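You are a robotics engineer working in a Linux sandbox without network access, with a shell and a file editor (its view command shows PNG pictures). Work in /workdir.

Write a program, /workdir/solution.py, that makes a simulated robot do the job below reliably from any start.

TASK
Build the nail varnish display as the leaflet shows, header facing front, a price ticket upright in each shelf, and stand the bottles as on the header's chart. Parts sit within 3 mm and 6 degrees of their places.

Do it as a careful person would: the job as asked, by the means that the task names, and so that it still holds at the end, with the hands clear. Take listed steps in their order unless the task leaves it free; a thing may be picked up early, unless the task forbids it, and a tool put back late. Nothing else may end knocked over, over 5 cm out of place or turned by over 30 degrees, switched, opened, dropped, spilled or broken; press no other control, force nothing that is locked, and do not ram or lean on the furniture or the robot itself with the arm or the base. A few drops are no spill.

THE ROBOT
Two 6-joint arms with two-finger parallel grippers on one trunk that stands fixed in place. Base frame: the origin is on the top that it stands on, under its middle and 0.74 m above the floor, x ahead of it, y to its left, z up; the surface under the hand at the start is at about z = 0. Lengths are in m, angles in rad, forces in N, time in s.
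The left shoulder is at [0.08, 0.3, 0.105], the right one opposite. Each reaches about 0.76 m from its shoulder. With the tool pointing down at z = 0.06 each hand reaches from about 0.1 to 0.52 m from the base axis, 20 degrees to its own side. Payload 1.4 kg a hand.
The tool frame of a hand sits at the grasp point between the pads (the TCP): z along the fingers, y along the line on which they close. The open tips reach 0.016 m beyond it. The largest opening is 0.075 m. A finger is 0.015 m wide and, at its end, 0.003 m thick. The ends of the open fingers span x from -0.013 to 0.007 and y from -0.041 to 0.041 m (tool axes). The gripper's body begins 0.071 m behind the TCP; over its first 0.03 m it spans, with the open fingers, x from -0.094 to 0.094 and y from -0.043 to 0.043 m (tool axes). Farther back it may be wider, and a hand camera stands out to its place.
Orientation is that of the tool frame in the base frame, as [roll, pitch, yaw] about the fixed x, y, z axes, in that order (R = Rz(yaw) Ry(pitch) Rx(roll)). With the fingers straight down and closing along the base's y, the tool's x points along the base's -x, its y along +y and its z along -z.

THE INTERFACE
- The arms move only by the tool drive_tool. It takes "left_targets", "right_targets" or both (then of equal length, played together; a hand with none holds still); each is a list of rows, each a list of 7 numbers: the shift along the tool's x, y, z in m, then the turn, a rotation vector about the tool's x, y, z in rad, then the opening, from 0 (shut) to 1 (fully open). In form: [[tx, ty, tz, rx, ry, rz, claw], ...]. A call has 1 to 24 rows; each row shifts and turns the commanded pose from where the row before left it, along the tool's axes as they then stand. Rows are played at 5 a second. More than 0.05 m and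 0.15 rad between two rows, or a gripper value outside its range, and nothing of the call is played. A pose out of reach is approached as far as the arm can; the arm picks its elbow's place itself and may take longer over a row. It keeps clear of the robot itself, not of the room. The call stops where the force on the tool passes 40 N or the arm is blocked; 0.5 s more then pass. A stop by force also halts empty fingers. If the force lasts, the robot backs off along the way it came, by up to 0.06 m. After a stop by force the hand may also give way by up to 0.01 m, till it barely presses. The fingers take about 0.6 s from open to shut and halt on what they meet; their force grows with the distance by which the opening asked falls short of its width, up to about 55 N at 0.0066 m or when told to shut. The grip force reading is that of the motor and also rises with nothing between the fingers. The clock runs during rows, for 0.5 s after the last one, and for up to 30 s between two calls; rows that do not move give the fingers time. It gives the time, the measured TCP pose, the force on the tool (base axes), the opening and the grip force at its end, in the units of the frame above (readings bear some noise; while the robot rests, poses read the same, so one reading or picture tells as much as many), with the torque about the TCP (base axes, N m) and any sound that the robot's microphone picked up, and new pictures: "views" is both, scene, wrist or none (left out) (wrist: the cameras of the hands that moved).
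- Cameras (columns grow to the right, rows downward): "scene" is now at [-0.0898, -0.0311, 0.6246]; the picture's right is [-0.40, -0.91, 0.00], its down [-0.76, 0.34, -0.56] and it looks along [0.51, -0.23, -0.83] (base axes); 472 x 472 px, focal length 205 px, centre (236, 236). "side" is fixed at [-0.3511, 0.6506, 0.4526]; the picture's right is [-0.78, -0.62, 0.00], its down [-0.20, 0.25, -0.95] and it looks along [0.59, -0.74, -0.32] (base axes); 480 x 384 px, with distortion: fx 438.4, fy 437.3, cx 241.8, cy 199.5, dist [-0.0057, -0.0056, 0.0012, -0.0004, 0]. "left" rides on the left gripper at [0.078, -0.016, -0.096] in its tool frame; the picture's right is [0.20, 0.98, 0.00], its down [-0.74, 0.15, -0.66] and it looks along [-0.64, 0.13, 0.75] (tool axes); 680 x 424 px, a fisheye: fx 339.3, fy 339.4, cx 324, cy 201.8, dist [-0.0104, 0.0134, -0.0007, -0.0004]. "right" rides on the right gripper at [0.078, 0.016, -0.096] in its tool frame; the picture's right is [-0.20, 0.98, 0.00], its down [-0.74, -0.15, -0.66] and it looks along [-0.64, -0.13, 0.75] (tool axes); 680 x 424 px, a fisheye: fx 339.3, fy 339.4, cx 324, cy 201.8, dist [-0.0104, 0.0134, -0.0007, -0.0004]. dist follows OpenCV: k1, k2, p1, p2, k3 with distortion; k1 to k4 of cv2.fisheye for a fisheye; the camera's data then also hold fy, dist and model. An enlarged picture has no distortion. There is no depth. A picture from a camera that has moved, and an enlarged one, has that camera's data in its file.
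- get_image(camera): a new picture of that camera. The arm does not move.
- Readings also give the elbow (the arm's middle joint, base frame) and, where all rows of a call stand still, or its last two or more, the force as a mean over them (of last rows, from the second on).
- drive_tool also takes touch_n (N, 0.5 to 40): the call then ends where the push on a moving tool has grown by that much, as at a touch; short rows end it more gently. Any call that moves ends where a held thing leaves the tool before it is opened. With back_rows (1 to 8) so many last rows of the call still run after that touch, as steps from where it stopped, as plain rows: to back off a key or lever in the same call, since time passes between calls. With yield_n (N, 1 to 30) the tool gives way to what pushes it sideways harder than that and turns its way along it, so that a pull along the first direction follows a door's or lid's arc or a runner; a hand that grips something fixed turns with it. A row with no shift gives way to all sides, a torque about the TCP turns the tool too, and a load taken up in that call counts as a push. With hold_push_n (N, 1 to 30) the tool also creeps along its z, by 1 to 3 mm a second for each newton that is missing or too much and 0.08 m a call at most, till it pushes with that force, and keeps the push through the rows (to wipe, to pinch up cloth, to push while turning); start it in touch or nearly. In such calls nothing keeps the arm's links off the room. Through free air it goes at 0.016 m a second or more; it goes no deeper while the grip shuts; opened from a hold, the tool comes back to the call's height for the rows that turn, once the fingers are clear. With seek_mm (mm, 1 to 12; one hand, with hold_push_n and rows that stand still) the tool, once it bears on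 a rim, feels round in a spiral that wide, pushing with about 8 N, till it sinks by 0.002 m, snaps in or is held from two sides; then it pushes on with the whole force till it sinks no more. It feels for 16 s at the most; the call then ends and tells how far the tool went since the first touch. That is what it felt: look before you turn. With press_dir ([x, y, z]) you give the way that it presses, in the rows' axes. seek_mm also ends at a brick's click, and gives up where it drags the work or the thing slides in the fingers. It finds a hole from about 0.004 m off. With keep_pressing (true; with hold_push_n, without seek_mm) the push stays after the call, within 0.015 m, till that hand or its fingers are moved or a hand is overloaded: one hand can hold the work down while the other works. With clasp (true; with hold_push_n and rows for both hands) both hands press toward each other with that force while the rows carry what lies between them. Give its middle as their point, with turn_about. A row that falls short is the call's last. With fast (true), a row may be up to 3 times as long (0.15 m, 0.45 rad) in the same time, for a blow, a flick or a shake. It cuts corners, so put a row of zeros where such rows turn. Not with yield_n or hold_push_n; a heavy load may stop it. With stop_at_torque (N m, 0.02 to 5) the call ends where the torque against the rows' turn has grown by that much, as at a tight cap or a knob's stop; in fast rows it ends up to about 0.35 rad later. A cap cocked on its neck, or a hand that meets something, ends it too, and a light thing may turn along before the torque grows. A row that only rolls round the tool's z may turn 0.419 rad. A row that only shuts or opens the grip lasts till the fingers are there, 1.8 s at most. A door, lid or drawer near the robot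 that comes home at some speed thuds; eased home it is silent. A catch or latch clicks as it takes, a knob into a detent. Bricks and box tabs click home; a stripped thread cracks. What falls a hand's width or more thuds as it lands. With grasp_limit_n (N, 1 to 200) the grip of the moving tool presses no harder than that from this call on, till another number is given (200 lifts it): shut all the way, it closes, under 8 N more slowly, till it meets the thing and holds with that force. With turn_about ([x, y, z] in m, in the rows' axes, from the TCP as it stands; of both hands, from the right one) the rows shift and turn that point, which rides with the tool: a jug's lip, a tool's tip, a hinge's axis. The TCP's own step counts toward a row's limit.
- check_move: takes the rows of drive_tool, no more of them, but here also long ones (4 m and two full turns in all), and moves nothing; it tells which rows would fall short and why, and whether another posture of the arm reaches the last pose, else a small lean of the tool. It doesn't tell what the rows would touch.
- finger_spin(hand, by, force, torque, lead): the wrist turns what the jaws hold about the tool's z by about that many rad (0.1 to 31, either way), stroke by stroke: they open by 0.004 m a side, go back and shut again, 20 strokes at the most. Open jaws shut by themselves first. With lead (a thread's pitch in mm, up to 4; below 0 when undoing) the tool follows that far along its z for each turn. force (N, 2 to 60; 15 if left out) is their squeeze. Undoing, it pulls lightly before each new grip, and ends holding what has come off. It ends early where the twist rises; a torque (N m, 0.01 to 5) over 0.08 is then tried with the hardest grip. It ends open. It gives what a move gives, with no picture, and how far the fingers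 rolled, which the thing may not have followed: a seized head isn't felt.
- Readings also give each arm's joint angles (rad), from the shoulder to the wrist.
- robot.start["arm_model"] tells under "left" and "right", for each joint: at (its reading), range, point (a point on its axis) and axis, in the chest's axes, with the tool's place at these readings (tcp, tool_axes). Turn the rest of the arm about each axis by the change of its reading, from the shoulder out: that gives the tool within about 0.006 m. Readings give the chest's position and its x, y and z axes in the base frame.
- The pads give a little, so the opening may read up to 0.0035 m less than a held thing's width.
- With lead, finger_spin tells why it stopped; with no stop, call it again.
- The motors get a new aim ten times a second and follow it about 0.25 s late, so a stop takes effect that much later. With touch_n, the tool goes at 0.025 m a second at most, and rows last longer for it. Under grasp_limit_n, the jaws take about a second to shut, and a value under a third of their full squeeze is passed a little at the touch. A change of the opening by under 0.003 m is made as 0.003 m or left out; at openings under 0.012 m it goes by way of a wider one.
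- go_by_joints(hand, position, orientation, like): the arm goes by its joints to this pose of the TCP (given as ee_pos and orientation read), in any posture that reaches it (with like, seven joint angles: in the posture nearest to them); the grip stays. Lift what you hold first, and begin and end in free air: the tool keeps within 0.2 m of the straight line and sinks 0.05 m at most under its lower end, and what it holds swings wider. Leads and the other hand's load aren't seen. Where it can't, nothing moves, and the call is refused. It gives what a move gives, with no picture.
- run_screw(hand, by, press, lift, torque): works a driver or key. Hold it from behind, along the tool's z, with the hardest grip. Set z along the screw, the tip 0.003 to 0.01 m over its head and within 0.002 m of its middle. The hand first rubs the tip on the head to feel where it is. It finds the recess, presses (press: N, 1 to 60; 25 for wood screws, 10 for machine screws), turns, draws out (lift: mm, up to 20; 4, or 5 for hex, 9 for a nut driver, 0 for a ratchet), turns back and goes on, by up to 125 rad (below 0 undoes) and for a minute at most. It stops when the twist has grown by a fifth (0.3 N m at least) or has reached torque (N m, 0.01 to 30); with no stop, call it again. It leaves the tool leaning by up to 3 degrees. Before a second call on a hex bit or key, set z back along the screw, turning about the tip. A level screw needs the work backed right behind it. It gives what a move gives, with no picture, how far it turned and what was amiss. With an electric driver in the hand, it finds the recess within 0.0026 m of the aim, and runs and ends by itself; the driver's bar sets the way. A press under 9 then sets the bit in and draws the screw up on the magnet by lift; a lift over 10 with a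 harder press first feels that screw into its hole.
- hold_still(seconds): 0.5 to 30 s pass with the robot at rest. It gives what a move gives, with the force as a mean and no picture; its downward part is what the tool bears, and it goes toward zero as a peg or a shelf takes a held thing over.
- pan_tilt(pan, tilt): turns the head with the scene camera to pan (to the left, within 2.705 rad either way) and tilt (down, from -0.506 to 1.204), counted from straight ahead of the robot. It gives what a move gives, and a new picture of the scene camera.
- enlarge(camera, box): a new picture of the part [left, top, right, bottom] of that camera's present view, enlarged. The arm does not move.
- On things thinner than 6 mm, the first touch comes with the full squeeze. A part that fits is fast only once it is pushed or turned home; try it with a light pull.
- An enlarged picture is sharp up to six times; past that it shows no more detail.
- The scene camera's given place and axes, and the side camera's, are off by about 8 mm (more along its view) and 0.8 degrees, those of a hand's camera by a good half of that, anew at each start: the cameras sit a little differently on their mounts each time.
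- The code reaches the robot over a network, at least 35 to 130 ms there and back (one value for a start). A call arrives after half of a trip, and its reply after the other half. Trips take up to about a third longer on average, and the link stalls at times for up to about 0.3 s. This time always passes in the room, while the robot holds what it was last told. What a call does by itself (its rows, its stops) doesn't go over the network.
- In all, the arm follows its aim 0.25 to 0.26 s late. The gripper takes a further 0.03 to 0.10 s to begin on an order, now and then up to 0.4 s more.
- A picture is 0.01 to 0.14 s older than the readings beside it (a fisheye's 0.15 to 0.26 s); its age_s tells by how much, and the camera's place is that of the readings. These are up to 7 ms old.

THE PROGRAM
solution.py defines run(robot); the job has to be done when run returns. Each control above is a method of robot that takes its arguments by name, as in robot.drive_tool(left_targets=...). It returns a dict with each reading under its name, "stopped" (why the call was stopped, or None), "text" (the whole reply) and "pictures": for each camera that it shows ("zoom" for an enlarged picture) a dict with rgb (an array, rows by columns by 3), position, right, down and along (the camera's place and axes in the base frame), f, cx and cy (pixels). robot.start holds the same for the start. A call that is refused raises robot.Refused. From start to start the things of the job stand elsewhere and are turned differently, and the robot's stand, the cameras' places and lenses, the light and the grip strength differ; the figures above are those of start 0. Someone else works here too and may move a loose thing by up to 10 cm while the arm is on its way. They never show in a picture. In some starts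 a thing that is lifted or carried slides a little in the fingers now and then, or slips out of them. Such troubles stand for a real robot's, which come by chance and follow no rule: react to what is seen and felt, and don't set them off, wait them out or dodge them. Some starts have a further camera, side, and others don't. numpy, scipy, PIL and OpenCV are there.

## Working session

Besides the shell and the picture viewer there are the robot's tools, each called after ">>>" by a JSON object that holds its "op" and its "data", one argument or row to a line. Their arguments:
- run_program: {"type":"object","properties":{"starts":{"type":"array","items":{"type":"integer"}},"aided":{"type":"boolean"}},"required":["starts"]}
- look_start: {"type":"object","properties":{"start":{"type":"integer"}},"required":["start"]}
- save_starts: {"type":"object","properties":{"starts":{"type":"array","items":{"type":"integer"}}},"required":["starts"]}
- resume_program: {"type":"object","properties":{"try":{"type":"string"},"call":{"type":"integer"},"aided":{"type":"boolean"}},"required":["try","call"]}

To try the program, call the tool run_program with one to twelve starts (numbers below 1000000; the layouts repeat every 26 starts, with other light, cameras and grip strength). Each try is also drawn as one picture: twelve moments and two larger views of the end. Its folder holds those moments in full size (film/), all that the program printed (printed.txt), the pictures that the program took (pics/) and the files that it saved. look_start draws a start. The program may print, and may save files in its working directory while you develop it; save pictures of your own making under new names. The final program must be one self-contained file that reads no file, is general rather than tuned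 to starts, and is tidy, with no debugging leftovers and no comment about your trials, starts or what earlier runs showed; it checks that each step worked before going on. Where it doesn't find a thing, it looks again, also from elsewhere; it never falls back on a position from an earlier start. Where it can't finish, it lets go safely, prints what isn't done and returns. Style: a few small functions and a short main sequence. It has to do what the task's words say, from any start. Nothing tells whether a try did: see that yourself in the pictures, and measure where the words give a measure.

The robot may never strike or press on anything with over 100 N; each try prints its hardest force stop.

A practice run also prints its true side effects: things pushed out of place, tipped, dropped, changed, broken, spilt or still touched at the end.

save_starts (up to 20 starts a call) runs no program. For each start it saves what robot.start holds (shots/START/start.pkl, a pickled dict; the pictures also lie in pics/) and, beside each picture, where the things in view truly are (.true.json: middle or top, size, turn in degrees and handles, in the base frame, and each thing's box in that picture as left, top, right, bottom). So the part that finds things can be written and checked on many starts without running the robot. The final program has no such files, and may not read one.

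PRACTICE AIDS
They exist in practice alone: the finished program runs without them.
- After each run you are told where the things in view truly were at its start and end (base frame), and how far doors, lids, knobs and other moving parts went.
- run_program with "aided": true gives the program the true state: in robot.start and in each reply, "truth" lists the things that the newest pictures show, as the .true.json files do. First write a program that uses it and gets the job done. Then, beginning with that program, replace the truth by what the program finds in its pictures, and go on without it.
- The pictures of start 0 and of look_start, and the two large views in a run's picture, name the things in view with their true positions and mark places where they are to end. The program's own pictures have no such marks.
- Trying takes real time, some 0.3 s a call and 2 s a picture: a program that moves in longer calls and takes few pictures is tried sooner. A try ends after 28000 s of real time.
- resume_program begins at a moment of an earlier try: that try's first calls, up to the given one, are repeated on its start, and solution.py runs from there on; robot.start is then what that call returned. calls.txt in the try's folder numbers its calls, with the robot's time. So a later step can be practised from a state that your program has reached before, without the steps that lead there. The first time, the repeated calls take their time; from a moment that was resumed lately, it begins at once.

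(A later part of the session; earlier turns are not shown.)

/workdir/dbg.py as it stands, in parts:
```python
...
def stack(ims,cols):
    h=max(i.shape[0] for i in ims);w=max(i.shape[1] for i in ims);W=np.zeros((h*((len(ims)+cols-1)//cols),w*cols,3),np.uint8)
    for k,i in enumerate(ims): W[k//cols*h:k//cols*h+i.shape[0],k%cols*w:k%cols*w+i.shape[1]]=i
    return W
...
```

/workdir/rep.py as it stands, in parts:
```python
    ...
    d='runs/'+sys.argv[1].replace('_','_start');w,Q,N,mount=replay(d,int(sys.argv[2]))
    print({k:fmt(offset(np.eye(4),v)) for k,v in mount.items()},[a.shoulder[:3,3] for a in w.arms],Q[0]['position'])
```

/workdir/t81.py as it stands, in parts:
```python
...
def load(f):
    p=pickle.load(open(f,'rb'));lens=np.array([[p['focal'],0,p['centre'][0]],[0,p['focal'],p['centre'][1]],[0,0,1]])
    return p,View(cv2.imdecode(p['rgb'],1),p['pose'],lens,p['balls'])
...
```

>>> {"op": "run_program", "data": {
  "starts": [595,523,524,580,582,586,577,604]
}}

```text
start 595: the program ran to its end; ended at 1702 s after 1150 calls; force stops 0; side effects: none; picture: runs/061_start595/film.png
truly, at the start (base frame, m): black display base middle [0.356, 0.031, 0.013], turned 11.0 degrees; purple stepped side middle [0.422, -0.16, 0.062], turned -102.0 degrees; purple stepped side middle [0.411, -0.215, 0.062], turned -102.0 degrees; white shelf bar middle [0.143, 0.005, 0.008], turned 129.0 degrees; white shelf bar middle [0.245, 0.252, 0.008], turned 81.0 degrees; white shelf bar middle [0.614, 0.059, 0.008], turned -80.0 degrees; pink header card middle [0.49, 0.229, 0.074], turned -91.0 degrees; yellow price ticket middle [0.379, -0.328, 0.023], turned -72.0 degrees; yellow price ticket middle [0.426, -0.313, 0.023], turned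 -72.0 degrees; yellow price ticket middle [0.474, -0.298, 0.023], turned -72.0 degrees; red nail varnish middle [0.284, -0.26, 0.033], turned -93.0 degrees; pink nail varnish middle [0.18, -0.191, 0.033], turned -126.0 degrees; orange nail varnish middle [0.205, -0.398, 0.033], turned 136.0 degrees; yellow nail varnish middle [0.284, -0.114, 0.033], turned 37.0 degrees; green nail varnish middle [0.159, -0.108, 0.033], turned -73.0 degrees; teal nail varnish middle [0.286, -0.317, 0.033], turned -92.0 degrees
truly, at the end (base frame, m): black display base middle [0.356, 0.032, 0.013], turned 11.0 degrees; purple stepped side middle [0.425, 0.045, 0.063], turned 11.0 degrees; purple stepped side middle [0.287, 0.019, 0.063], turned 11.0 degrees; white shelf bar middle [0.366, -0.023, 0.039], turned 11.0 degrees; white shelf bar middle [0.357, 0.023, 0.067], turned 11.0 degrees; white shelf bar middle [0.35, 0.068, 0.095], turned 11.0 degrees; pink header card middle [0.344, 0.1, 0.159], turned 11.0 degrees; yellow price ticket middle [0.369, -0.037, 0.053], turned 11.0 degrees; yellow price ticket middle [0.36, 0.008, 0.081], turned 11.0 degrees; yellow price ticket middle [0.353, 0.053, 0.109], turned 10.0 degrees; red nail varnish middle [0.325, -0.024, 0.069], turned -48.0 degrees; pink nail varnish middle [0.364, -0.016, 0.069], turned -110.0 degrees; orange nail varnish middle [0.405, -0.009, 0.069], turned -40.0 degrees; yellow nail varnish middle [0.318, 0.022, 0.097], turned 49.0 degrees; green nail varnish middle [0.357, 0.029, 0.097], turned 5.0 degrees; teal nail varnish middle [0.395, 0.037, 0.097], turned -27.0 degrees

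start 523: the program ran to its end; ended at 2239 s after 1474 calls; force stops 0; side effects: none; picture: runs/061_start523/film.png
truly, at the start (base frame, m): black display base middle [0.373, 0.11, 0.013], turned -89.0 degrees; purple stepped side middle [0.423, -0.054, 0.062], turned -95.0 degrees; purple stepped side middle [0.418, -0.11, 0.062], turned -95.0 degrees; white shelf bar middle [0.188, 0.299, 0.008], turned 101.0 degrees; white shelf bar middle [0.292, 0.339, 0.008], turned -81.0 degrees; white shelf bar middle [0.384, 0.344, 0.008], turned -101.0 degrees; pink header card middle [0.524, 0.29, 0.074], turned -113.0 degrees; yellow price ticket middle [0.402, -0.248, 0.023], turned -51.0 degrees; yellow price ticket middle [0.441, -0.217, 0.023], turned -51.0 degrees; yellow price ticket middle [0.48, -0.185, 0.023], turned -51.0 degrees; red nail varnish middle [0.194, -0.09, 0.033], turned -106.0 degrees; pink nail varnish middle [0.157, -0.028, 0.033], turned 135.0 degrees; orange nail varnish middle [0.254, -0.282, 0.033], turned -112.0 degrees; yellow nail varnish middle [0.193, 0.032, 0.033], turned -105.0 degrees; green nail varnish middle [0.265, -0.02, 0.033], turned -108.0 degrees; teal nail varnish middle [0.196, -0.154, 0.033], turned -100.0 degrees
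truly, at the end (base frame, m): black display base middle [0.343, 0.114, 0.013], turned -105.0 degrees; purple stepped side middle [0.362, 0.182, 0.063], turned -105.0 degrees; purple stepped side middle [0.324, 0.047, 0.063], turned -106.0 degrees; white shelf bar middle [0.378, 0.105, 0.095], turned -105.0 degrees; white shelf bar middle [0.29, 0.129, 0.039], turned -105.0 degrees; white shelf bar middle [0.334, 0.117, 0.067], turned -105.0 degrees; pink header card middle [0.41, 0.095, 0.159], turned -105.0 degrees; yellow price ticket middle [0.319, 0.121, 0.081], turned 75.0 degrees; yellow price ticket middle [0.364, 0.108, 0.109], turned 74.0 degrees; yellow price ticket middle [0.275, 0.134, 0.053], turned 75.0 degrees; red nail varnish middle [0.307, 0.167, 0.069], turned -175.0 degrees; pink nail varnish middle [0.296, 0.128, 0.069], turned 26.0 degrees; orange nail varnish middle [0.286, 0.09, 0.069], turned -55.0 degrees; yellow nail varnish middle [0.351, 0.155, 0.097], turned 147.0 degrees; green nail varnish middle [0.34, 0.116, 0.097], turned 153.0 degrees; teal nail varnish middle [0.33, 0.077, 0.097], turned -173.0 degrees

start 524: the program ran to its end; ended at 1427 s after 961 calls; force stops 0; side effects: none; picture: runs/061_start524/film.png
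truly, at the start (base frame, m): black display base middle [0.405, -0.224, 0.013], turned -91.0 degrees; purple stepped side middle [0.424, -0.369, 0.062], turned -98.0 degrees; purple stepped side middle [0.417, -0.425, 0.062], turned -98.0 degrees; white shelf bar middle [0.14, -0.143, 0.008], turned 7.0 degrees; white shelf bar middle [0.21, -0.001, 0.008], turned 150.0 degrees; white shelf bar middle [0.366, -0.011, 0.008], turned -102.0 degrees; pink header card middle [0.586, -0.044, 0.074], turned -72.0 degrees; yellow price ticket middle [0.38, -0.538, 0.023], turned -98.0 degrees; yellow price ticket middle [0.43, -0.545, 0.023], turned -98.0 degrees; yellow price ticket middle [0.479, -0.552, 0.023], turned -98.0 degrees; red nail varnish middle [0.307, -0.478, 0.033], turned -95.0 degrees; pink nail varnish middle [0.166, -0.39, 0.033], turned -69.0 degrees; orange nail varnish middle [0.195, -0.58, 0.033], turned -123.0 degrees; yellow nail varnish middle [0.211, -0.308, 0.033], turned -101.0 degrees; green nail varnish middle [0.271, -0.269, 0.033], turned -83.0 degrees; teal nail varnish middle [0.184, -0.513, 0.033], turned -63.0 degrees
truly, at the end (base frame, m): black display base middle [0.405, -0.224, 0.013], turned -91.0 degrees; purple stepped side middle [0.404, -0.294, 0.063], turned -91.0 degrees; purple stepped side middle [0.407, -0.154, 0.063], turned -91.0 degrees; white shelf bar middle [0.442, -0.225, 0.095], turned -91.0 degrees; white shelf bar middle [0.396, -0.223, 0.067], turned -91.0 degrees; white shelf bar middle [0.35, -0.223, 0.039], turned -91.0 degrees; pink header card middle [0.475, -0.226, 0.159], turned -91.0 degrees; yellow price ticket middle [0.381, -0.224, 0.081], turned -91.0 degrees; yellow price ticket middle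 [0.335, -0.222, 0.053], turned 89.0 degrees; yellow price ticket middle [0.427, -0.226, 0.109], turned 89.0 degrees; red nail varnish middle [0.358, -0.183, 0.069], turned -30.0 degrees; pink nail varnish middle [0.357, -0.223, 0.069], turned -78.0 degrees; orange nail varnish middle [0.357, -0.263, 0.069], turned -45.0 degrees; yellow nail varnish middle [0.403, -0.183, 0.097], turned -58.0 degrees; green nail varnish middle [0.403, -0.224, 0.097], turned -48.0 degrees; teal nail varnish middle [0.402, -0.263, 0.097], turned 60.0 degrees

start 580: the program ran to its end; ended at 1527 s after 1041 calls; force stops 0; side effects: none; picture: runs/061_start580/film.png
truly, at the start (base frame, m): black display base middle [0.33, -0.307, 0.013], turned -83.0 degrees; purple stepped side middle [0.439, -0.472, 0.062], turned -97.0 degrees; purple stepped side middle [0.432, -0.528, 0.062], turned -97.0 degrees; white shelf bar middle [0.126, -0.109, 0.008], turned 35.0 degrees; white shelf bar middle [0.299, -0.049, 0.008], turned -102.0 degrees; white shelf bar middle [0.392, -0.043, 0.008], turned -98.0 degrees; pink header card middle [0.544, -0.166, 0.074], turned -78.0 degrees; yellow price ticket middle [0.382, -0.636, 0.023], turned -87.0 degrees; yellow price ticket middle [0.432, -0.633, 0.023], turned -87.0 degrees; yellow price ticket middle [0.482, -0.63, 0.023], turned -87.0 degrees; red nail varnish middle [0.296, -0.559, 0.033], turned -88.0 degrees; pink nail varnish middle [0.173, -0.564, 0.033], turned -106.0 degrees; orange nail varnish middle [0.278, -0.731, 0.033], turned -75.0 degrees; yellow nail varnish middle [0.311, -0.448, 0.033], turned -110.0 degrees; green nail varnish middle [0.186, -0.382, 0.033], turned -76.0 degrees;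 teal nail varnish middle [0.334, -0.61, 0.033], turned -82.0 degrees
truly, at the end (base frame, m): black display base middle [0.33, -0.307, 0.013], turned -83.0 degrees; purple stepped side middle [0.321, -0.238, 0.063], turned -83.0 degrees; purple stepped side middle [0.339, -0.377, 0.063], turned -83.0 degrees; white shelf bar middle [0.275, -0.315, 0.039], turned -83.0 degrees; white shelf bar middle [0.321, -0.309, 0.067], turned -83.0 degrees; white shelf bar middle [0.367, -0.302, 0.095], turned -83.0 degrees; pink header card middle [0.399, -0.299, 0.159], turned -83.0 degrees; yellow price ticket middle [0.352, -0.303, 0.109], turned -83.0 degrees; yellow price ticket middle [0.306, -0.312, 0.081], turned -83.0 degrees; yellow price ticket middle [0.26, -0.317, 0.053], turned -83.0 degrees; red nail varnish middle [0.277, -0.275, 0.069], turned -88.0 degrees; pink nail varnish middle [0.282, -0.314, 0.069], turned -36.0 degrees; orange nail varnish middle [0.287, -0.354, 0.069], turned 9.0 degrees; yellow nail varnish middle [0.323, -0.269, 0.097], turned -133.0 degrees; green nail varnish middle [0.328, -0.308, 0.097], turned 12.0 degrees; teal nail varnish middle [0.333, -0.349, 0.097], turned -22.0 degrees

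start 582: the program ran to its end; ended at 1695 s after 1095 calls; force stops 0; side effects: none; picture: runs/061_start582/film.png
truly, at the start (base frame, m): black display base middle [0.379, 0.096, 0.013], turned -99.0 degrees; purple stepped side middle [0.409, -0.086, 0.062], turned -87.0 degrees; purple stepped side middle [0.411, -0.142, 0.062], turned -87.0 degrees; white shelf bar middle [0.211, 0.105, 0.008], turned -102.0 degrees; white shelf bar middle [0.288, 0.311, 0.008], turned -81.0 degrees; white shelf bar middle [0.409, 0.358, 0.008], turned -89.0 degrees; pink header card middle [0.536, 0.292, 0.074], turned -90.0 degrees; yellow price ticket middle [0.405, -0.21, 0.023], turned -123.0 degrees; yellow price ticket middle [0.446, -0.237, 0.023], turned -123.0 degrees; yellow price ticket middle [0.488, -0.265, 0.023], turned -123.0 degrees; red nail varnish middle [0.196, -0.037, 0.033], turned -97.0 degrees; pink nail varnish middle [0.191, -0.123, 0.033], turned -92.0 degrees; orange nail varnish middle [0.323, -0.341, 0.033], turned -126.0 degrees; yellow nail varnish middle [0.298, -0.068, 0.033], turned -85.0 degrees; green nail varnish middle [0.242, -0.02, 0.033], turned -92.0 degrees; teal nail varnish middle [0.307, -0.197, 0.033], turned 64.0 degrees
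truly, at the end (base frame, m): black display base middle [0.379, 0.096, 0.013], turned -99.0 degrees; purple stepped side middle [0.391, 0.165, 0.063], turned -99.0 degrees; purple stepped side middle [0.369, 0.027, 0.063], turned -99.0 degrees; white shelf bar middle [0.325, 0.104, 0.039], turned -99.0 degrees; white shelf bar middle [0.371, 0.097, 0.067], turned -99.0 degrees; white shelf bar middle [0.416, 0.09, 0.095], turned -99.0 degrees; pink header card middle [0.448, 0.085, 0.159], turned -99.0 degrees; yellow price ticket middle [0.401, 0.093, 0.109], turned -99.0 degrees; yellow price ticket middle [0.31, 0.106, 0.053], turned -99.0 degrees; yellow price ticket middle [0.356, 0.101, 0.081], turned -99.0 degrees; red nail varnish middle [0.337, 0.142, 0.069], turned -158.0 degrees; pink nail varnish middle [0.331, 0.104, 0.069], turned 163.0 degrees; orange nail varnish middle [0.325, 0.063, 0.069], turned -109.0 degrees; yellow nail varnish middle [0.383, 0.137, 0.097], turned -99.0 degrees; green nail varnish middle [0.377, 0.097, 0.097], turned 173.0 degrees; teal nail varnish middle [0.371, 0.058, 0.097], turned 5.0 degrees

start 586: the program ran to its end; ended at 1925 s after 1067 calls; force stops 0; side effects: none; picture: runs/061_start586/film.png
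truly, at the start (base frame, m): black display base middle [0.375, -0.329, 0.013], turned -178.0 degrees; purple stepped side middle [0.418, -0.464, 0.062], turned -87.0 degrees; purple stepped side middle [0.421, -0.52, 0.062], turned -87.0 degrees; white shelf bar middle [0.193, -0.16, 0.008], turned -153.0 degrees; white shelf bar middle [0.339, -0.093, 0.008], turned -92.0 degrees; white shelf bar middle [0.408, 0.024, 0.008], turned 86.0 degrees; pink header card middle [0.545, -0.165, 0.074], turned -56.0 degrees; yellow price ticket middle [0.398, -0.61, 0.023], turned -116.0 degrees; yellow price ticket middle [0.443, -0.632, 0.023], turned -116.0 degrees; yellow price ticket middle [0.488, -0.654, 0.023], turned -116.0 degrees; red nail varnish middle [0.304, -0.57, 0.033], turned -170.0 degrees; pink nail varnish middle [0.113, -0.498, 0.033], turned -96.0 degrees; orange nail varnish middle [0.125, -0.668, 0.033], turned 103.0 degrees; yellow nail varnish middle [0.184, -0.364, 0.033], turned -96.0 degrees; green nail varnish middle [0.258, -0.449, 0.033], turned -95.0 degrees; teal nail varnish middle [0.262, -0.557, 0.033], turned -85.0 degrees
truly, at the end (base frame, m): black display base middle [0.407, -0.287, 0.013], turned -65.0 degrees; purple stepped side middle [0.378, -0.223, 0.063], turned -65.0 degrees; purple stepped side middle [0.437, -0.351, 0.063], turned -65.0 degrees; white shelf bar middle [0.44, -0.271, 0.095], turned -66.0 degrees; white shelf bar middle [0.398, -0.292, 0.067], turned -65.0 degrees; white shelf bar middle [0.357, -0.311, 0.039], turned -65.0 degrees; pink header card middle [0.47, -0.258, 0.159], turned -65.0 degrees; yellow price ticket middle [0.425, -0.277, 0.109], turned -66.0 degrees; yellow price ticket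 middle [0.385, -0.299, 0.081], turned -65.0 degrees; yellow price ticket middle [0.297, -0.323, 0.001], turned -83.0 degrees; red nail varnish middle [0.304, -0.57, 0.033], turned -170.0 degrees; pink nail varnish middle [0.113, -0.498, 0.033], turned -96.0 degrees; orange nail varnish middle [0.125, -0.668, 0.033], turned 103.0 degrees; yellow nail varnish middle [0.184, -0.364, 0.033], turned -96.0 degrees; green nail varnish middle [0.258, -0.449, 0.033], turned -95.0 degrees; teal nail varnish middle [0.262, -0.557, 0.033], turned -85.0 degrees
Stopped: not found: ticket
Not done: ticket 3, bottle 1, bottle 2, bottle 3, bottle 4, bottle 5, bottle 6, bottle 7, bottle 8, bottle 9

start 577: the program ran to its end; ended at 1556 s after 1011 calls; force stops 0; side effects: none; picture: runs/061_start577/film.png
truly, at the start (base frame, m): black display base middle [0.252, -0.122, 0.013], turned 11.0 degrees; purple stepped side middle [0.416, -0.271, 0.062], turned -98.0 degrees; purple stepped side middle [0.409, -0.327, 0.062], turned -98.0 degrees; white shelf bar middle [0.203, 0.163, 0.008], turned 110.0 degrees; white shelf bar middle [0.487, -0.079, 0.008], turned 144.0 degrees; white shelf bar middle [0.353, 0.158, 0.008], turned -73.0 degrees; pink header card middle [0.521, 0.131, 0.074], turned -75.0 degrees; yellow price ticket middle [0.351, -0.457, 0.023], turned -83.0 degrees; yellow price ticket middle [0.401, -0.451, 0.023], turned -83.0 degrees; yellow price ticket middle [0.45, -0.445, 0.023], turned -83.0 degrees; red nail varnish middle [0.187, -0.359, 0.033], turned -38.0 degrees; pink nail varnish middle [0.149, -0.305, 0.033], turned -90.0 degrees; orange nail varnish middle [0.216, -0.474, 0.033], turned 66.0 degrees; yellow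 nail varnish middle [0.292, -0.257, 0.033], turned -94.0 degrees; green nail varnish middle [0.222, -0.267, 0.033], turned 91.0 degrees; teal nail varnish middle [0.389, -0.388, 0.033], turned -102.0 degrees
truly, at the end (base frame, m): black display base middle [0.269, -0.087, 0.013], turned -36.0 degrees; purple stepped side middle [0.326, -0.128, 0.063], turned -36.0 degrees; purple stepped side middle [0.213, -0.045, 0.063], turned -36.0 degrees; white shelf bar middle [0.236, -0.131, 0.039], turned -36.0 degrees; white shelf bar middle [0.264, -0.094, 0.067], turned -36.0 degrees; white shelf bar middle [0.291, -0.057, 0.095], turned -36.0 degrees; pink header card middle [0.311, -0.031, 0.159], turned -37.0 degrees; yellow price ticket middle [0.283, -0.07, 0.109], turned 144.0 degrees; yellow price ticket middle [0.254, -0.107, 0.081], turned 143.0 degrees; yellow price ticket middle [0.228, -0.144, 0.053], turned -36.0 degrees; red nail varnish middle [0.209, -0.102, 0.069], turned 82.0 degrees; pink nail varnish middle [0.241, -0.126, 0.069], turned -171.0 degrees; orange nail varnish middle [0.273, -0.15, 0.069], turned -153.0 degrees; yellow nail varnish middle [0.236, -0.066, 0.097], turned -39.0 degrees; green nail varnish middle [0.268, -0.089, 0.097], turned 93.0 degrees; teal nail varnish middle [0.3, -0.112, 0.097], turned -11.0 degrees

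start 604: the program ran to its end; ended at 2199 s after 1401 calls; force stops 0; side effects: none; picture: runs/061_start604/film.png
truly, at the start (base frame, m): black display base middle [0.353, -0.012, 0.013], turned 82.0 degrees; purple stepped side middle [0.425, -0.193, 0.062], turned -94.0 degrees; purple stepped side middle [0.421, -0.249, 0.062], turned -94.0 degrees; white shelf bar middle [0.164, 0.066, 0.008], turned 115.0 degrees; white shelf bar middle [0.34, 0.235, 0.008], turned -108.0 degrees; white shelf bar middle [0.629, 0.099, 0.008], turned 104.0 degrees; pink header card middle [0.476, 0.197, 0.074], turned -111.0 degrees; yellow price ticket middle [0.37, -0.336, 0.023], turned -108.0 degrees; yellow price ticket middle [0.417, -0.352, 0.023], turned -108.0 degrees; yellow price ticket middle [0.465, -0.368, 0.023], turned -108.0 degrees; red nail varnish middle [0.292, -0.266, 0.033], turned 167.0 degrees; pink nail varnish middle [0.181, -0.274, 0.033], turned -73.0 degrees; orange nail varnish middle [0.23, -0.368, 0.033], turned -64.0 degrees; yellow nail varnish middle [0.201, -0.106, 0.033], turned -107.0 degrees; green nail varnish middle [0.129, -0.065, 0.033], turned -113.0 degrees; teal nail varnish middle [0.302, -0.331, 0.033], turned -102.0 degrees
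truly, at the end (base frame, m): black display base middle [0.34, -0.013, 0.013], turned -116.0 degrees; purple stepped side middle [0.31, -0.076, 0.063], turned -116.0 degrees; purple stepped side middle [0.371, 0.05, 0.063], turned -116.0 degrees; white shelf bar middle [0.332, -0.009, 0.067], turned -116.0 degrees; white shelf bar middle [0.29, 0.011, 0.039], turned -115.0 degrees; white shelf bar middle [0.374, -0.03, 0.095], turned -116.0 degrees; pink header card middle [0.403, -0.043, 0.159], turned -116.0 degrees; yellow price ticket middle [0.319, -0.002, 0.081], turned -116.0 degrees; yellow price ticket middle [0.276, 0.017, 0.053], turned -116.0 degrees; yellow price ticket middle [0.36, -0.022, 0.109], turned -116.0 degrees; red nail varnish middle [0.313, 0.045, 0.069], turned -123.0 degrees; pink nail varnish middle [0.296, 0.009, 0.069], turned 37.0 degrees; orange nail varnish middle [0.28, -0.028, 0.069], turned 20.0 degrees; yellow nail varnish middle [0.356, 0.024, 0.097], turned -99.0 degrees; green nail varnish middle [0.338, -0.011, 0.097], turned 118.0 degrees; teal nail varnish middle [0.321, -0.048, 0.097], turned -132.0 degrees
```

```bash
cd /workdir; cmp solution.py final_v5.py && cat endv.py pv.py && python3 endv.py 061; cat runs/061_*/printed.txt
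```

```text
"""endv.py NNN: closing close-ups of a run -> pics/a.png"""
import sys,glob,cv2,json
from dbg import stack
ims=[]
for d in sorted(glob.glob('runs/%s_start*'%sys.argv[1])):
    f=max(glob.glob(d+'/pics/*_zoom.png'),key=lambda f:int(f.split('/')[-1].split('_')[0]));im=cv2.resize(cv2.imread(f),(400,400),interpolation=cv2.INTER_AREA)
    cv2.putText(im,d.split('start')[1],(5,20),0,.7,(0,255,255),2);ims.append(im);p=open(d+'/printed.txt').read().strip()
    if p: print(d,p[:300])
cv2.imwrite('pics/a.png',stack(ims,4))
"""pv.py run_start t0 t1 n : program's own zoom pictures between two robot times"""
import sys,glob,cv2,numpy as np
from dbg import stack
d='runs/'+sys.argv[1].replace('_','_start');C=[l.split() for l in open(d+'/calls.txt')]
E=[(int(c[0]),float(c[1])) for c in C if c[3]=='enlarge'];F=sorted(glob.glob(d+'/pics/*_zoom.png'),key=lambda f:int(f.split('/')[-1].split('_')[0]))
print(len(E),len(F));k=[i for i,e in enumerate(E) if float(sys.argv[2])<=e[1]<=float(sys.argv[3])];n=int(sys.argv[4]);ims=[]
for i in [k[int(j)] for j in np.linspace(0,len(k)-1,min(n,len(k)))]:
    im=cv2.resize(cv2.imread(F[i]),(340,340),interpolation=cv2.INTER_AREA);cv2.putText(im,'c%d %.0fs'%E[i],(5,20),0,.6,(0,255,255),2);ims.append(im)
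cv2.imwrite('pics/a.png',stack(ims,4))
runs/061_start586 Stopped: not found: ticket
Not done: ticket 3, bottle 1, bottle 2, bottle 3, bottle 4, bottle 5, bottle 6, bottle 7, bottle 8, bottle 9
Stopped: not found: ticket
Not done: ticket 3, bottle 1, bottle 2, bottle 3, bottle 4, bottle 5, bottle 6, bottle 7, bottle 8, bottle 9
```

View /workdir/pics/a.png

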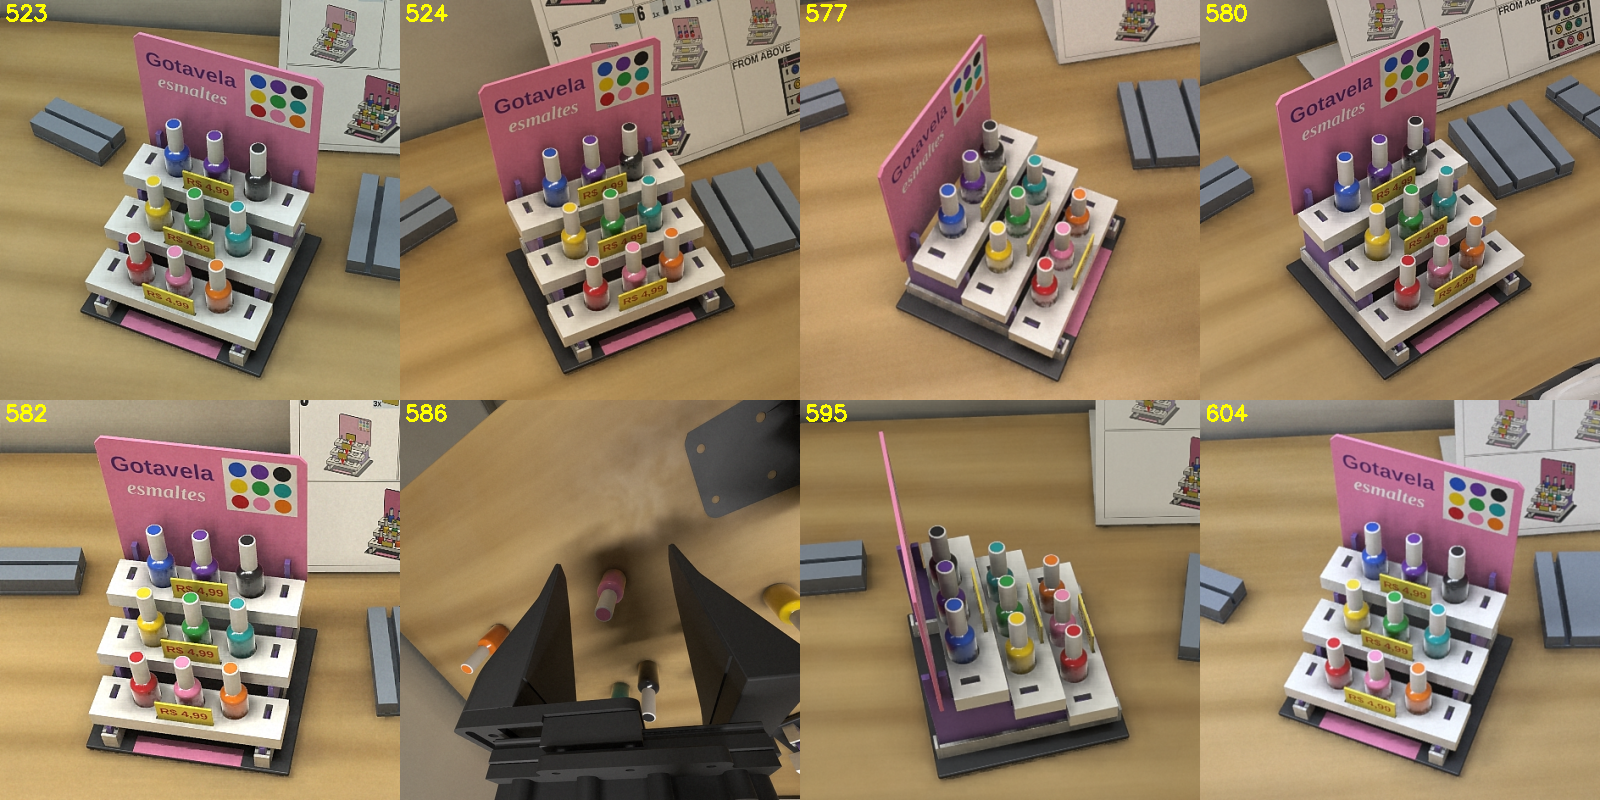

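View /workdir/runs/061_start586/film.png

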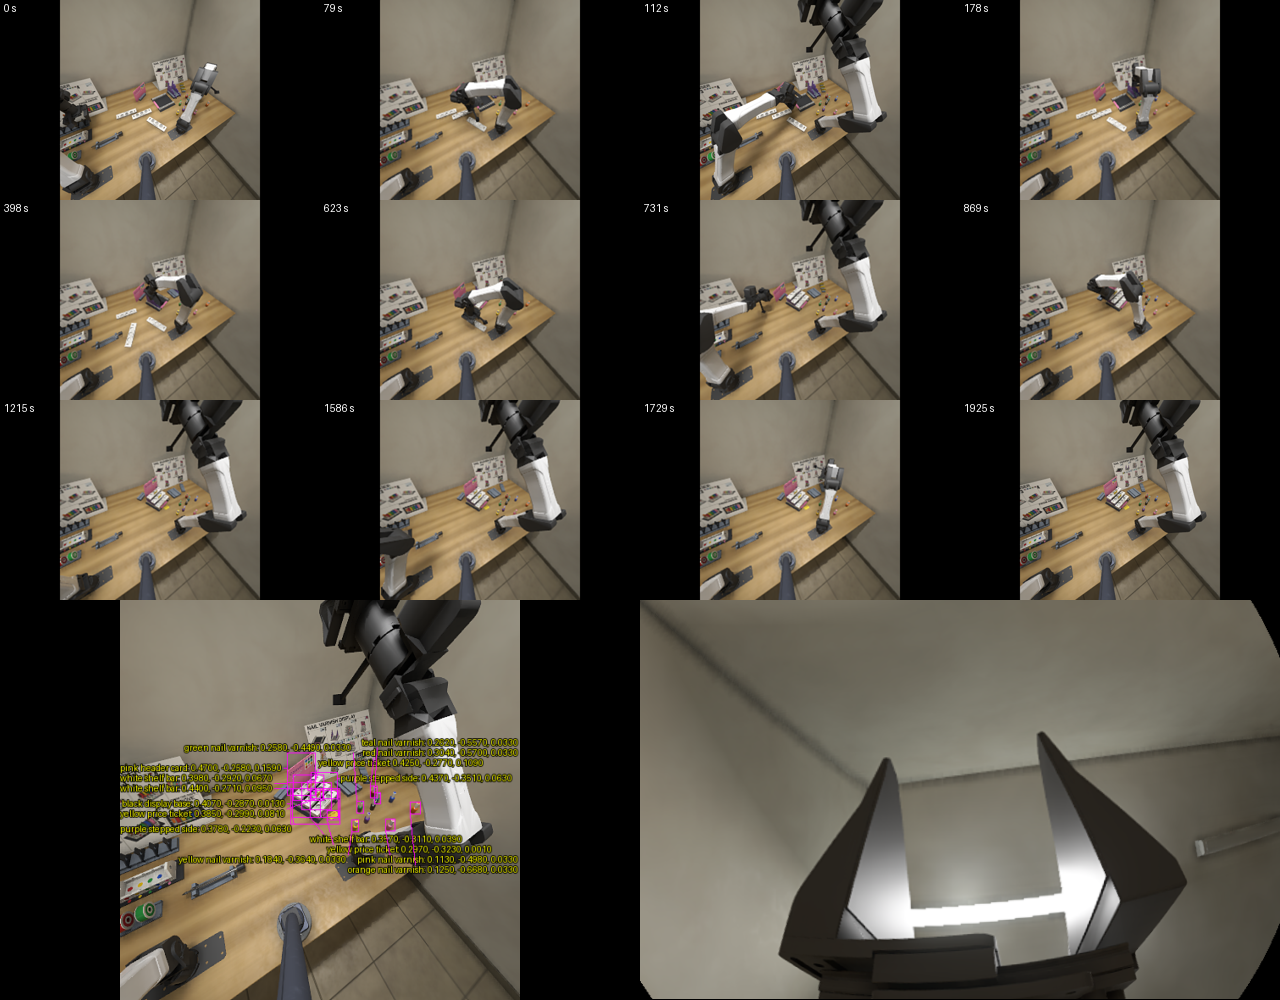

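```bash
cd /workdir && python3 pv.py 061_586 1030 1215 16 && awk '$2>1030 && $2<1215 && $4!="check_move"{printf "%s:%s %s | ",$1,$2,substr($4,1,5)}' runs/061_start586/calls.txt
```

```text
229 229
670:1034.2 drive | 672:1038.8 drive | 673:1038.8 enlar | 675:1040.9 drive | 677:1046.3 drive | 679:1049.9 drive | 680:1049.9 enlar | 682:1051.8 drive | 684:1053.1 drive | 686:1056.1 drive | 687:1056.2 enlar | 689:1061.5 drive | 690:1061.6 enlar | 692:1064.8 drive | 693:1064.8 enlar | 695:1068.9 drive | 696:1068.9 enlar | 698:1072.6 drive | 699:1072.7 enlar | 701:1079.0 drive | 703:1092.1 drive | 704:1092.2 enlar | 706:1097.1 drive | 708:1102.5 drive | 709:1102.6 enlar | 711:1107.7 drive | 712:1107.8 enlar | 714:1111.2 drive | 716:1116.6 drive | 717:1116.6 enlar | 719:1122.4 drive | 720:1122.5 enlar | 722:1128.7 drive | 724:1133.6 drive | 725:1133.6 enlar | 727:1139.1 drive | 729:1140.5 drive | 731:1145.9 drive | 732:1145.9 enlar | 734:1150.8 drive | 736:1156.2 drive | 737:1156.3 enlar | 739:1160.3 drive | 740:1160.3 enlar | 742:1164.7 drive | 743:1164.8 enlar | 745:1170.9 drive | 747:1177.8 drive | 749:1183.2 drive | 751:1188.6 drive | 752:1188.6 enlar | 
```

View /workdir/pics/a.png

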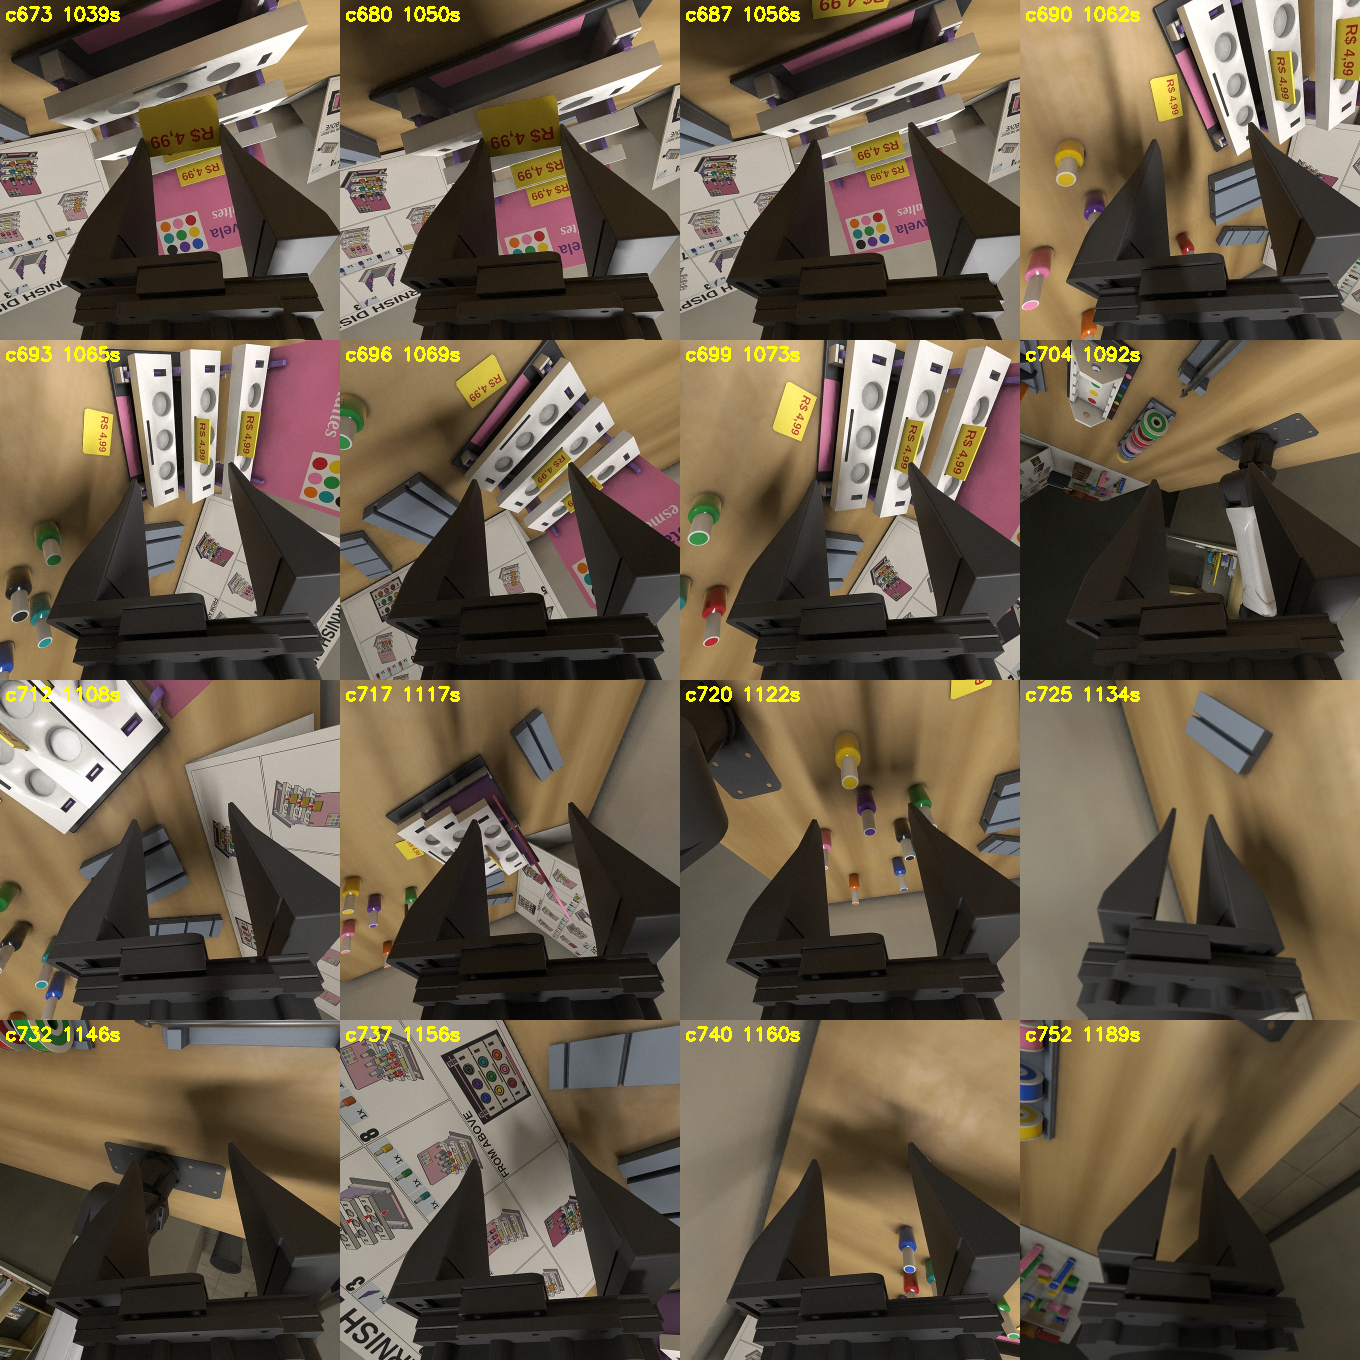

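```bash
cd /workdir && python3 - <<'E'
import glob,cv2,numpy as np,json
from dbg import stack
d='runs/061_start586';C=[l.split() for l in open(d+'/calls.txt')]
E=[(int(c[0]),float(c[1])) for c in C if c[3]=='enlarge'];F=sorted(glob.glob(d+'/pics/*_zoom.png'),key=lambda f:int(f.split('/')[-1].split('_')[0]))
k=[i for i,e in enumerate(E) if 880<=e[1]<=1057];print([E[i] for i in k])
ims=[]
for i in k[-12:]:
    im=cv2.imread(F[i]);print(im.shape,E[i],np.round(json.load(open(F[i][:-4]+'.json'))['position'],4))
    im=cv2.resize(im[40:400,130:610],(480,360),interpolation=cv2.INTER_AREA);im=(255*(im/255.)**.7).astype(np.uint8);cv2.putText(im,'c%d %.0fs'%E[i],(5,20),0,.6,(0,255,255),2);ims.append(im)
cv2.imwrite('pics/a.png',stack(ims,3))
E
awk '$2>880 && $2<1057 && $4!="check_move"{printf "%s:%s %s | ",$1,$2,substr($4,1,5)}' runs/061_start586/calls.txt; cat rep.py
```

```text
[(568, 883.0), (581, 899.5), (586, 907.3), (591, 917.3), (596, 924.5), (603, 935.1), (610, 941.4), (613, 944.8), (620, 954.1), (631, 969.6), (636, 976.1), (643, 991.0), (648, 998.5), (653, 1006.0), (658, 1013.6), (665, 1024.7), (668, 1029.1), (673, 1038.8), (680, 1049.9), (687, 1056.2)]
(680, 680, 3) (620, 954.1) [ 0.37  -0.577  0.087]
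(680, 680, 3) (631, 969.6) [ 0.394 -0.586  0.073]
(680, 680, 3) (636, 976.1) [ 0.217 -0.353  0.115]
(680, 680, 3) (643, 991.0) [ 0.22  -0.358  0.117]
(680, 680, 3) (648, 998.5) [ 0.22  -0.357  0.102]
(680, 680, 3) (653, 1006.0) [ 0.222 -0.356  0.1  ]
(680, 680, 3) (658, 1013.6) [ 0.22  -0.357  0.097]
(680, 680, 3) (665, 1024.7) [ 0.216 -0.362  0.087]
(680, 680, 3) (668, 1029.1) [ 0.218 -0.357  0.11 ]
(680, 680, 3) (673, 1038.8) [ 0.221 -0.357  0.111]
(680, 680, 3) (680, 1049.9) [ 0.218 -0.36   0.086]
(680, 680, 3) (687, 1056.2) [ 0.201 -0.371  0.104]
567:883.0 drive | 568:883.0 enlar | 570:886.4 drive | 572:889.1 drive | 574:891.7 drive | 576:895.1 drive | 578:896.5 drive | 580:899.5 drive | 581:899.5 enlar | 583:901.9 drive | 585:907.2 drive | 586:907.3 enlar | 588:912.5 drive | 590:917.3 drive | 591:917.3 enlar | 593:919.1 drive | 595:924.5 drive | 596:924.5 enlar | 598:925.9 drive | 600:931.3 drive | 602:935.1 drive | 603:935.1 enlar | 605:937.0 drive | 607:938.3 drive | 609:941.3 drive | 610:941.4 enlar | 612:944.8 drive | 613:944.8 enlar | 615:947.4 drive | 617:948.7 drive | 619:954.1 drive | 620:954.1 enlar | 622:957.6 drive | 624:960.4 drive | 626:964.0 drive | 628:966.8 drive | 630:969.5 drive | 631:969.6 enlar | 633:970.7 drive | 635:976.1 drive | 636:976.1 enlar | 638:981.6 drive | 640:986.4 drive | 642:991.0 drive | 643:991.0 enlar | 645:993.1 drive | 647:998.5 drive | 648:998.5 enlar | 650:1000.6 drive | 652:1006.0 drive | 653:1006.0 enlar | 655:1008.2 drive | 657:1013.6 drive | 658:1013.6 enlar | 660:1015.9 drive | 662:1021.3 drive | 664:1024.7 drive | 665:1024.7 enlar | 667:1029.0 drive | 668:1029.1 enlar | 670:1034.2 drive | 672:1038.8 drive | 673:1038.8 enlar | 675:1040.9 drive | 677:1046.3 drive | 679:1049.9 drive | 680:1049.9 enlar | 682:1051.8 drive |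 684:1053.1 drive | 686:1056.1 drive | 687:1056.2 enlar | """replays the looks of an unaided try: rep.py run_start seed"""
from dbg import *
import json
from types import SimpleNamespace as NS
from lay import truth
def pic(f):
    j=json.load(open(f[:-4]+'.json'));j['rgb']=cv2.imread(f)[...,::-1].copy();return j
def replay(d,seed,last=9999):
    core.RANDOM.bit_generator.state=np.random.default_rng(seed).bit_generator.state
    L=int(d.split('start')[1])%26;start=pickle.load(open('shots/%d/start.pkl'%L,'rb'))
    C=[l.split() for l in open(d+'/calls.txt')];E=[c for c in C if c[3] in('enlarge','get_image')]
    F=sorted([f for f in glob.glob(d+'/pics/*.png') if '/000_' not in f],key=lambda f:int(f.split('/')[-1].split('_')[0]));assert len(E)==len(F)
    Q=[pic(f) for e,f in zip(E,F) if int(e[0])<=last];N=[int(e[0]) for e in E]
    def nxt(**k): p=Q.pop(0);N.pop(0);return {'pictures':{'scene':p,'zoom':p}}
    r=NS(start=start,get_image=nxt,enlarge=nxt);w=World(r)
    mount={a.name:inv(a.reading)@camera_pose(pic(d+'/pics/000_%s.png'%a.name)) for a in w.arms}
    return w,Q,N,mount
if __name__=='__main__':
    d='runs/'+sys.argv[1].replace('_','_start');w,Q,N,mount=replay(d,int(sys.argv[2]))
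    print({k:fmt(offset(np.eye(4),v)) for k,v in mount.items()},[a.shoulder[:3,3] for a in w.arms],Q[0]['position'])
```

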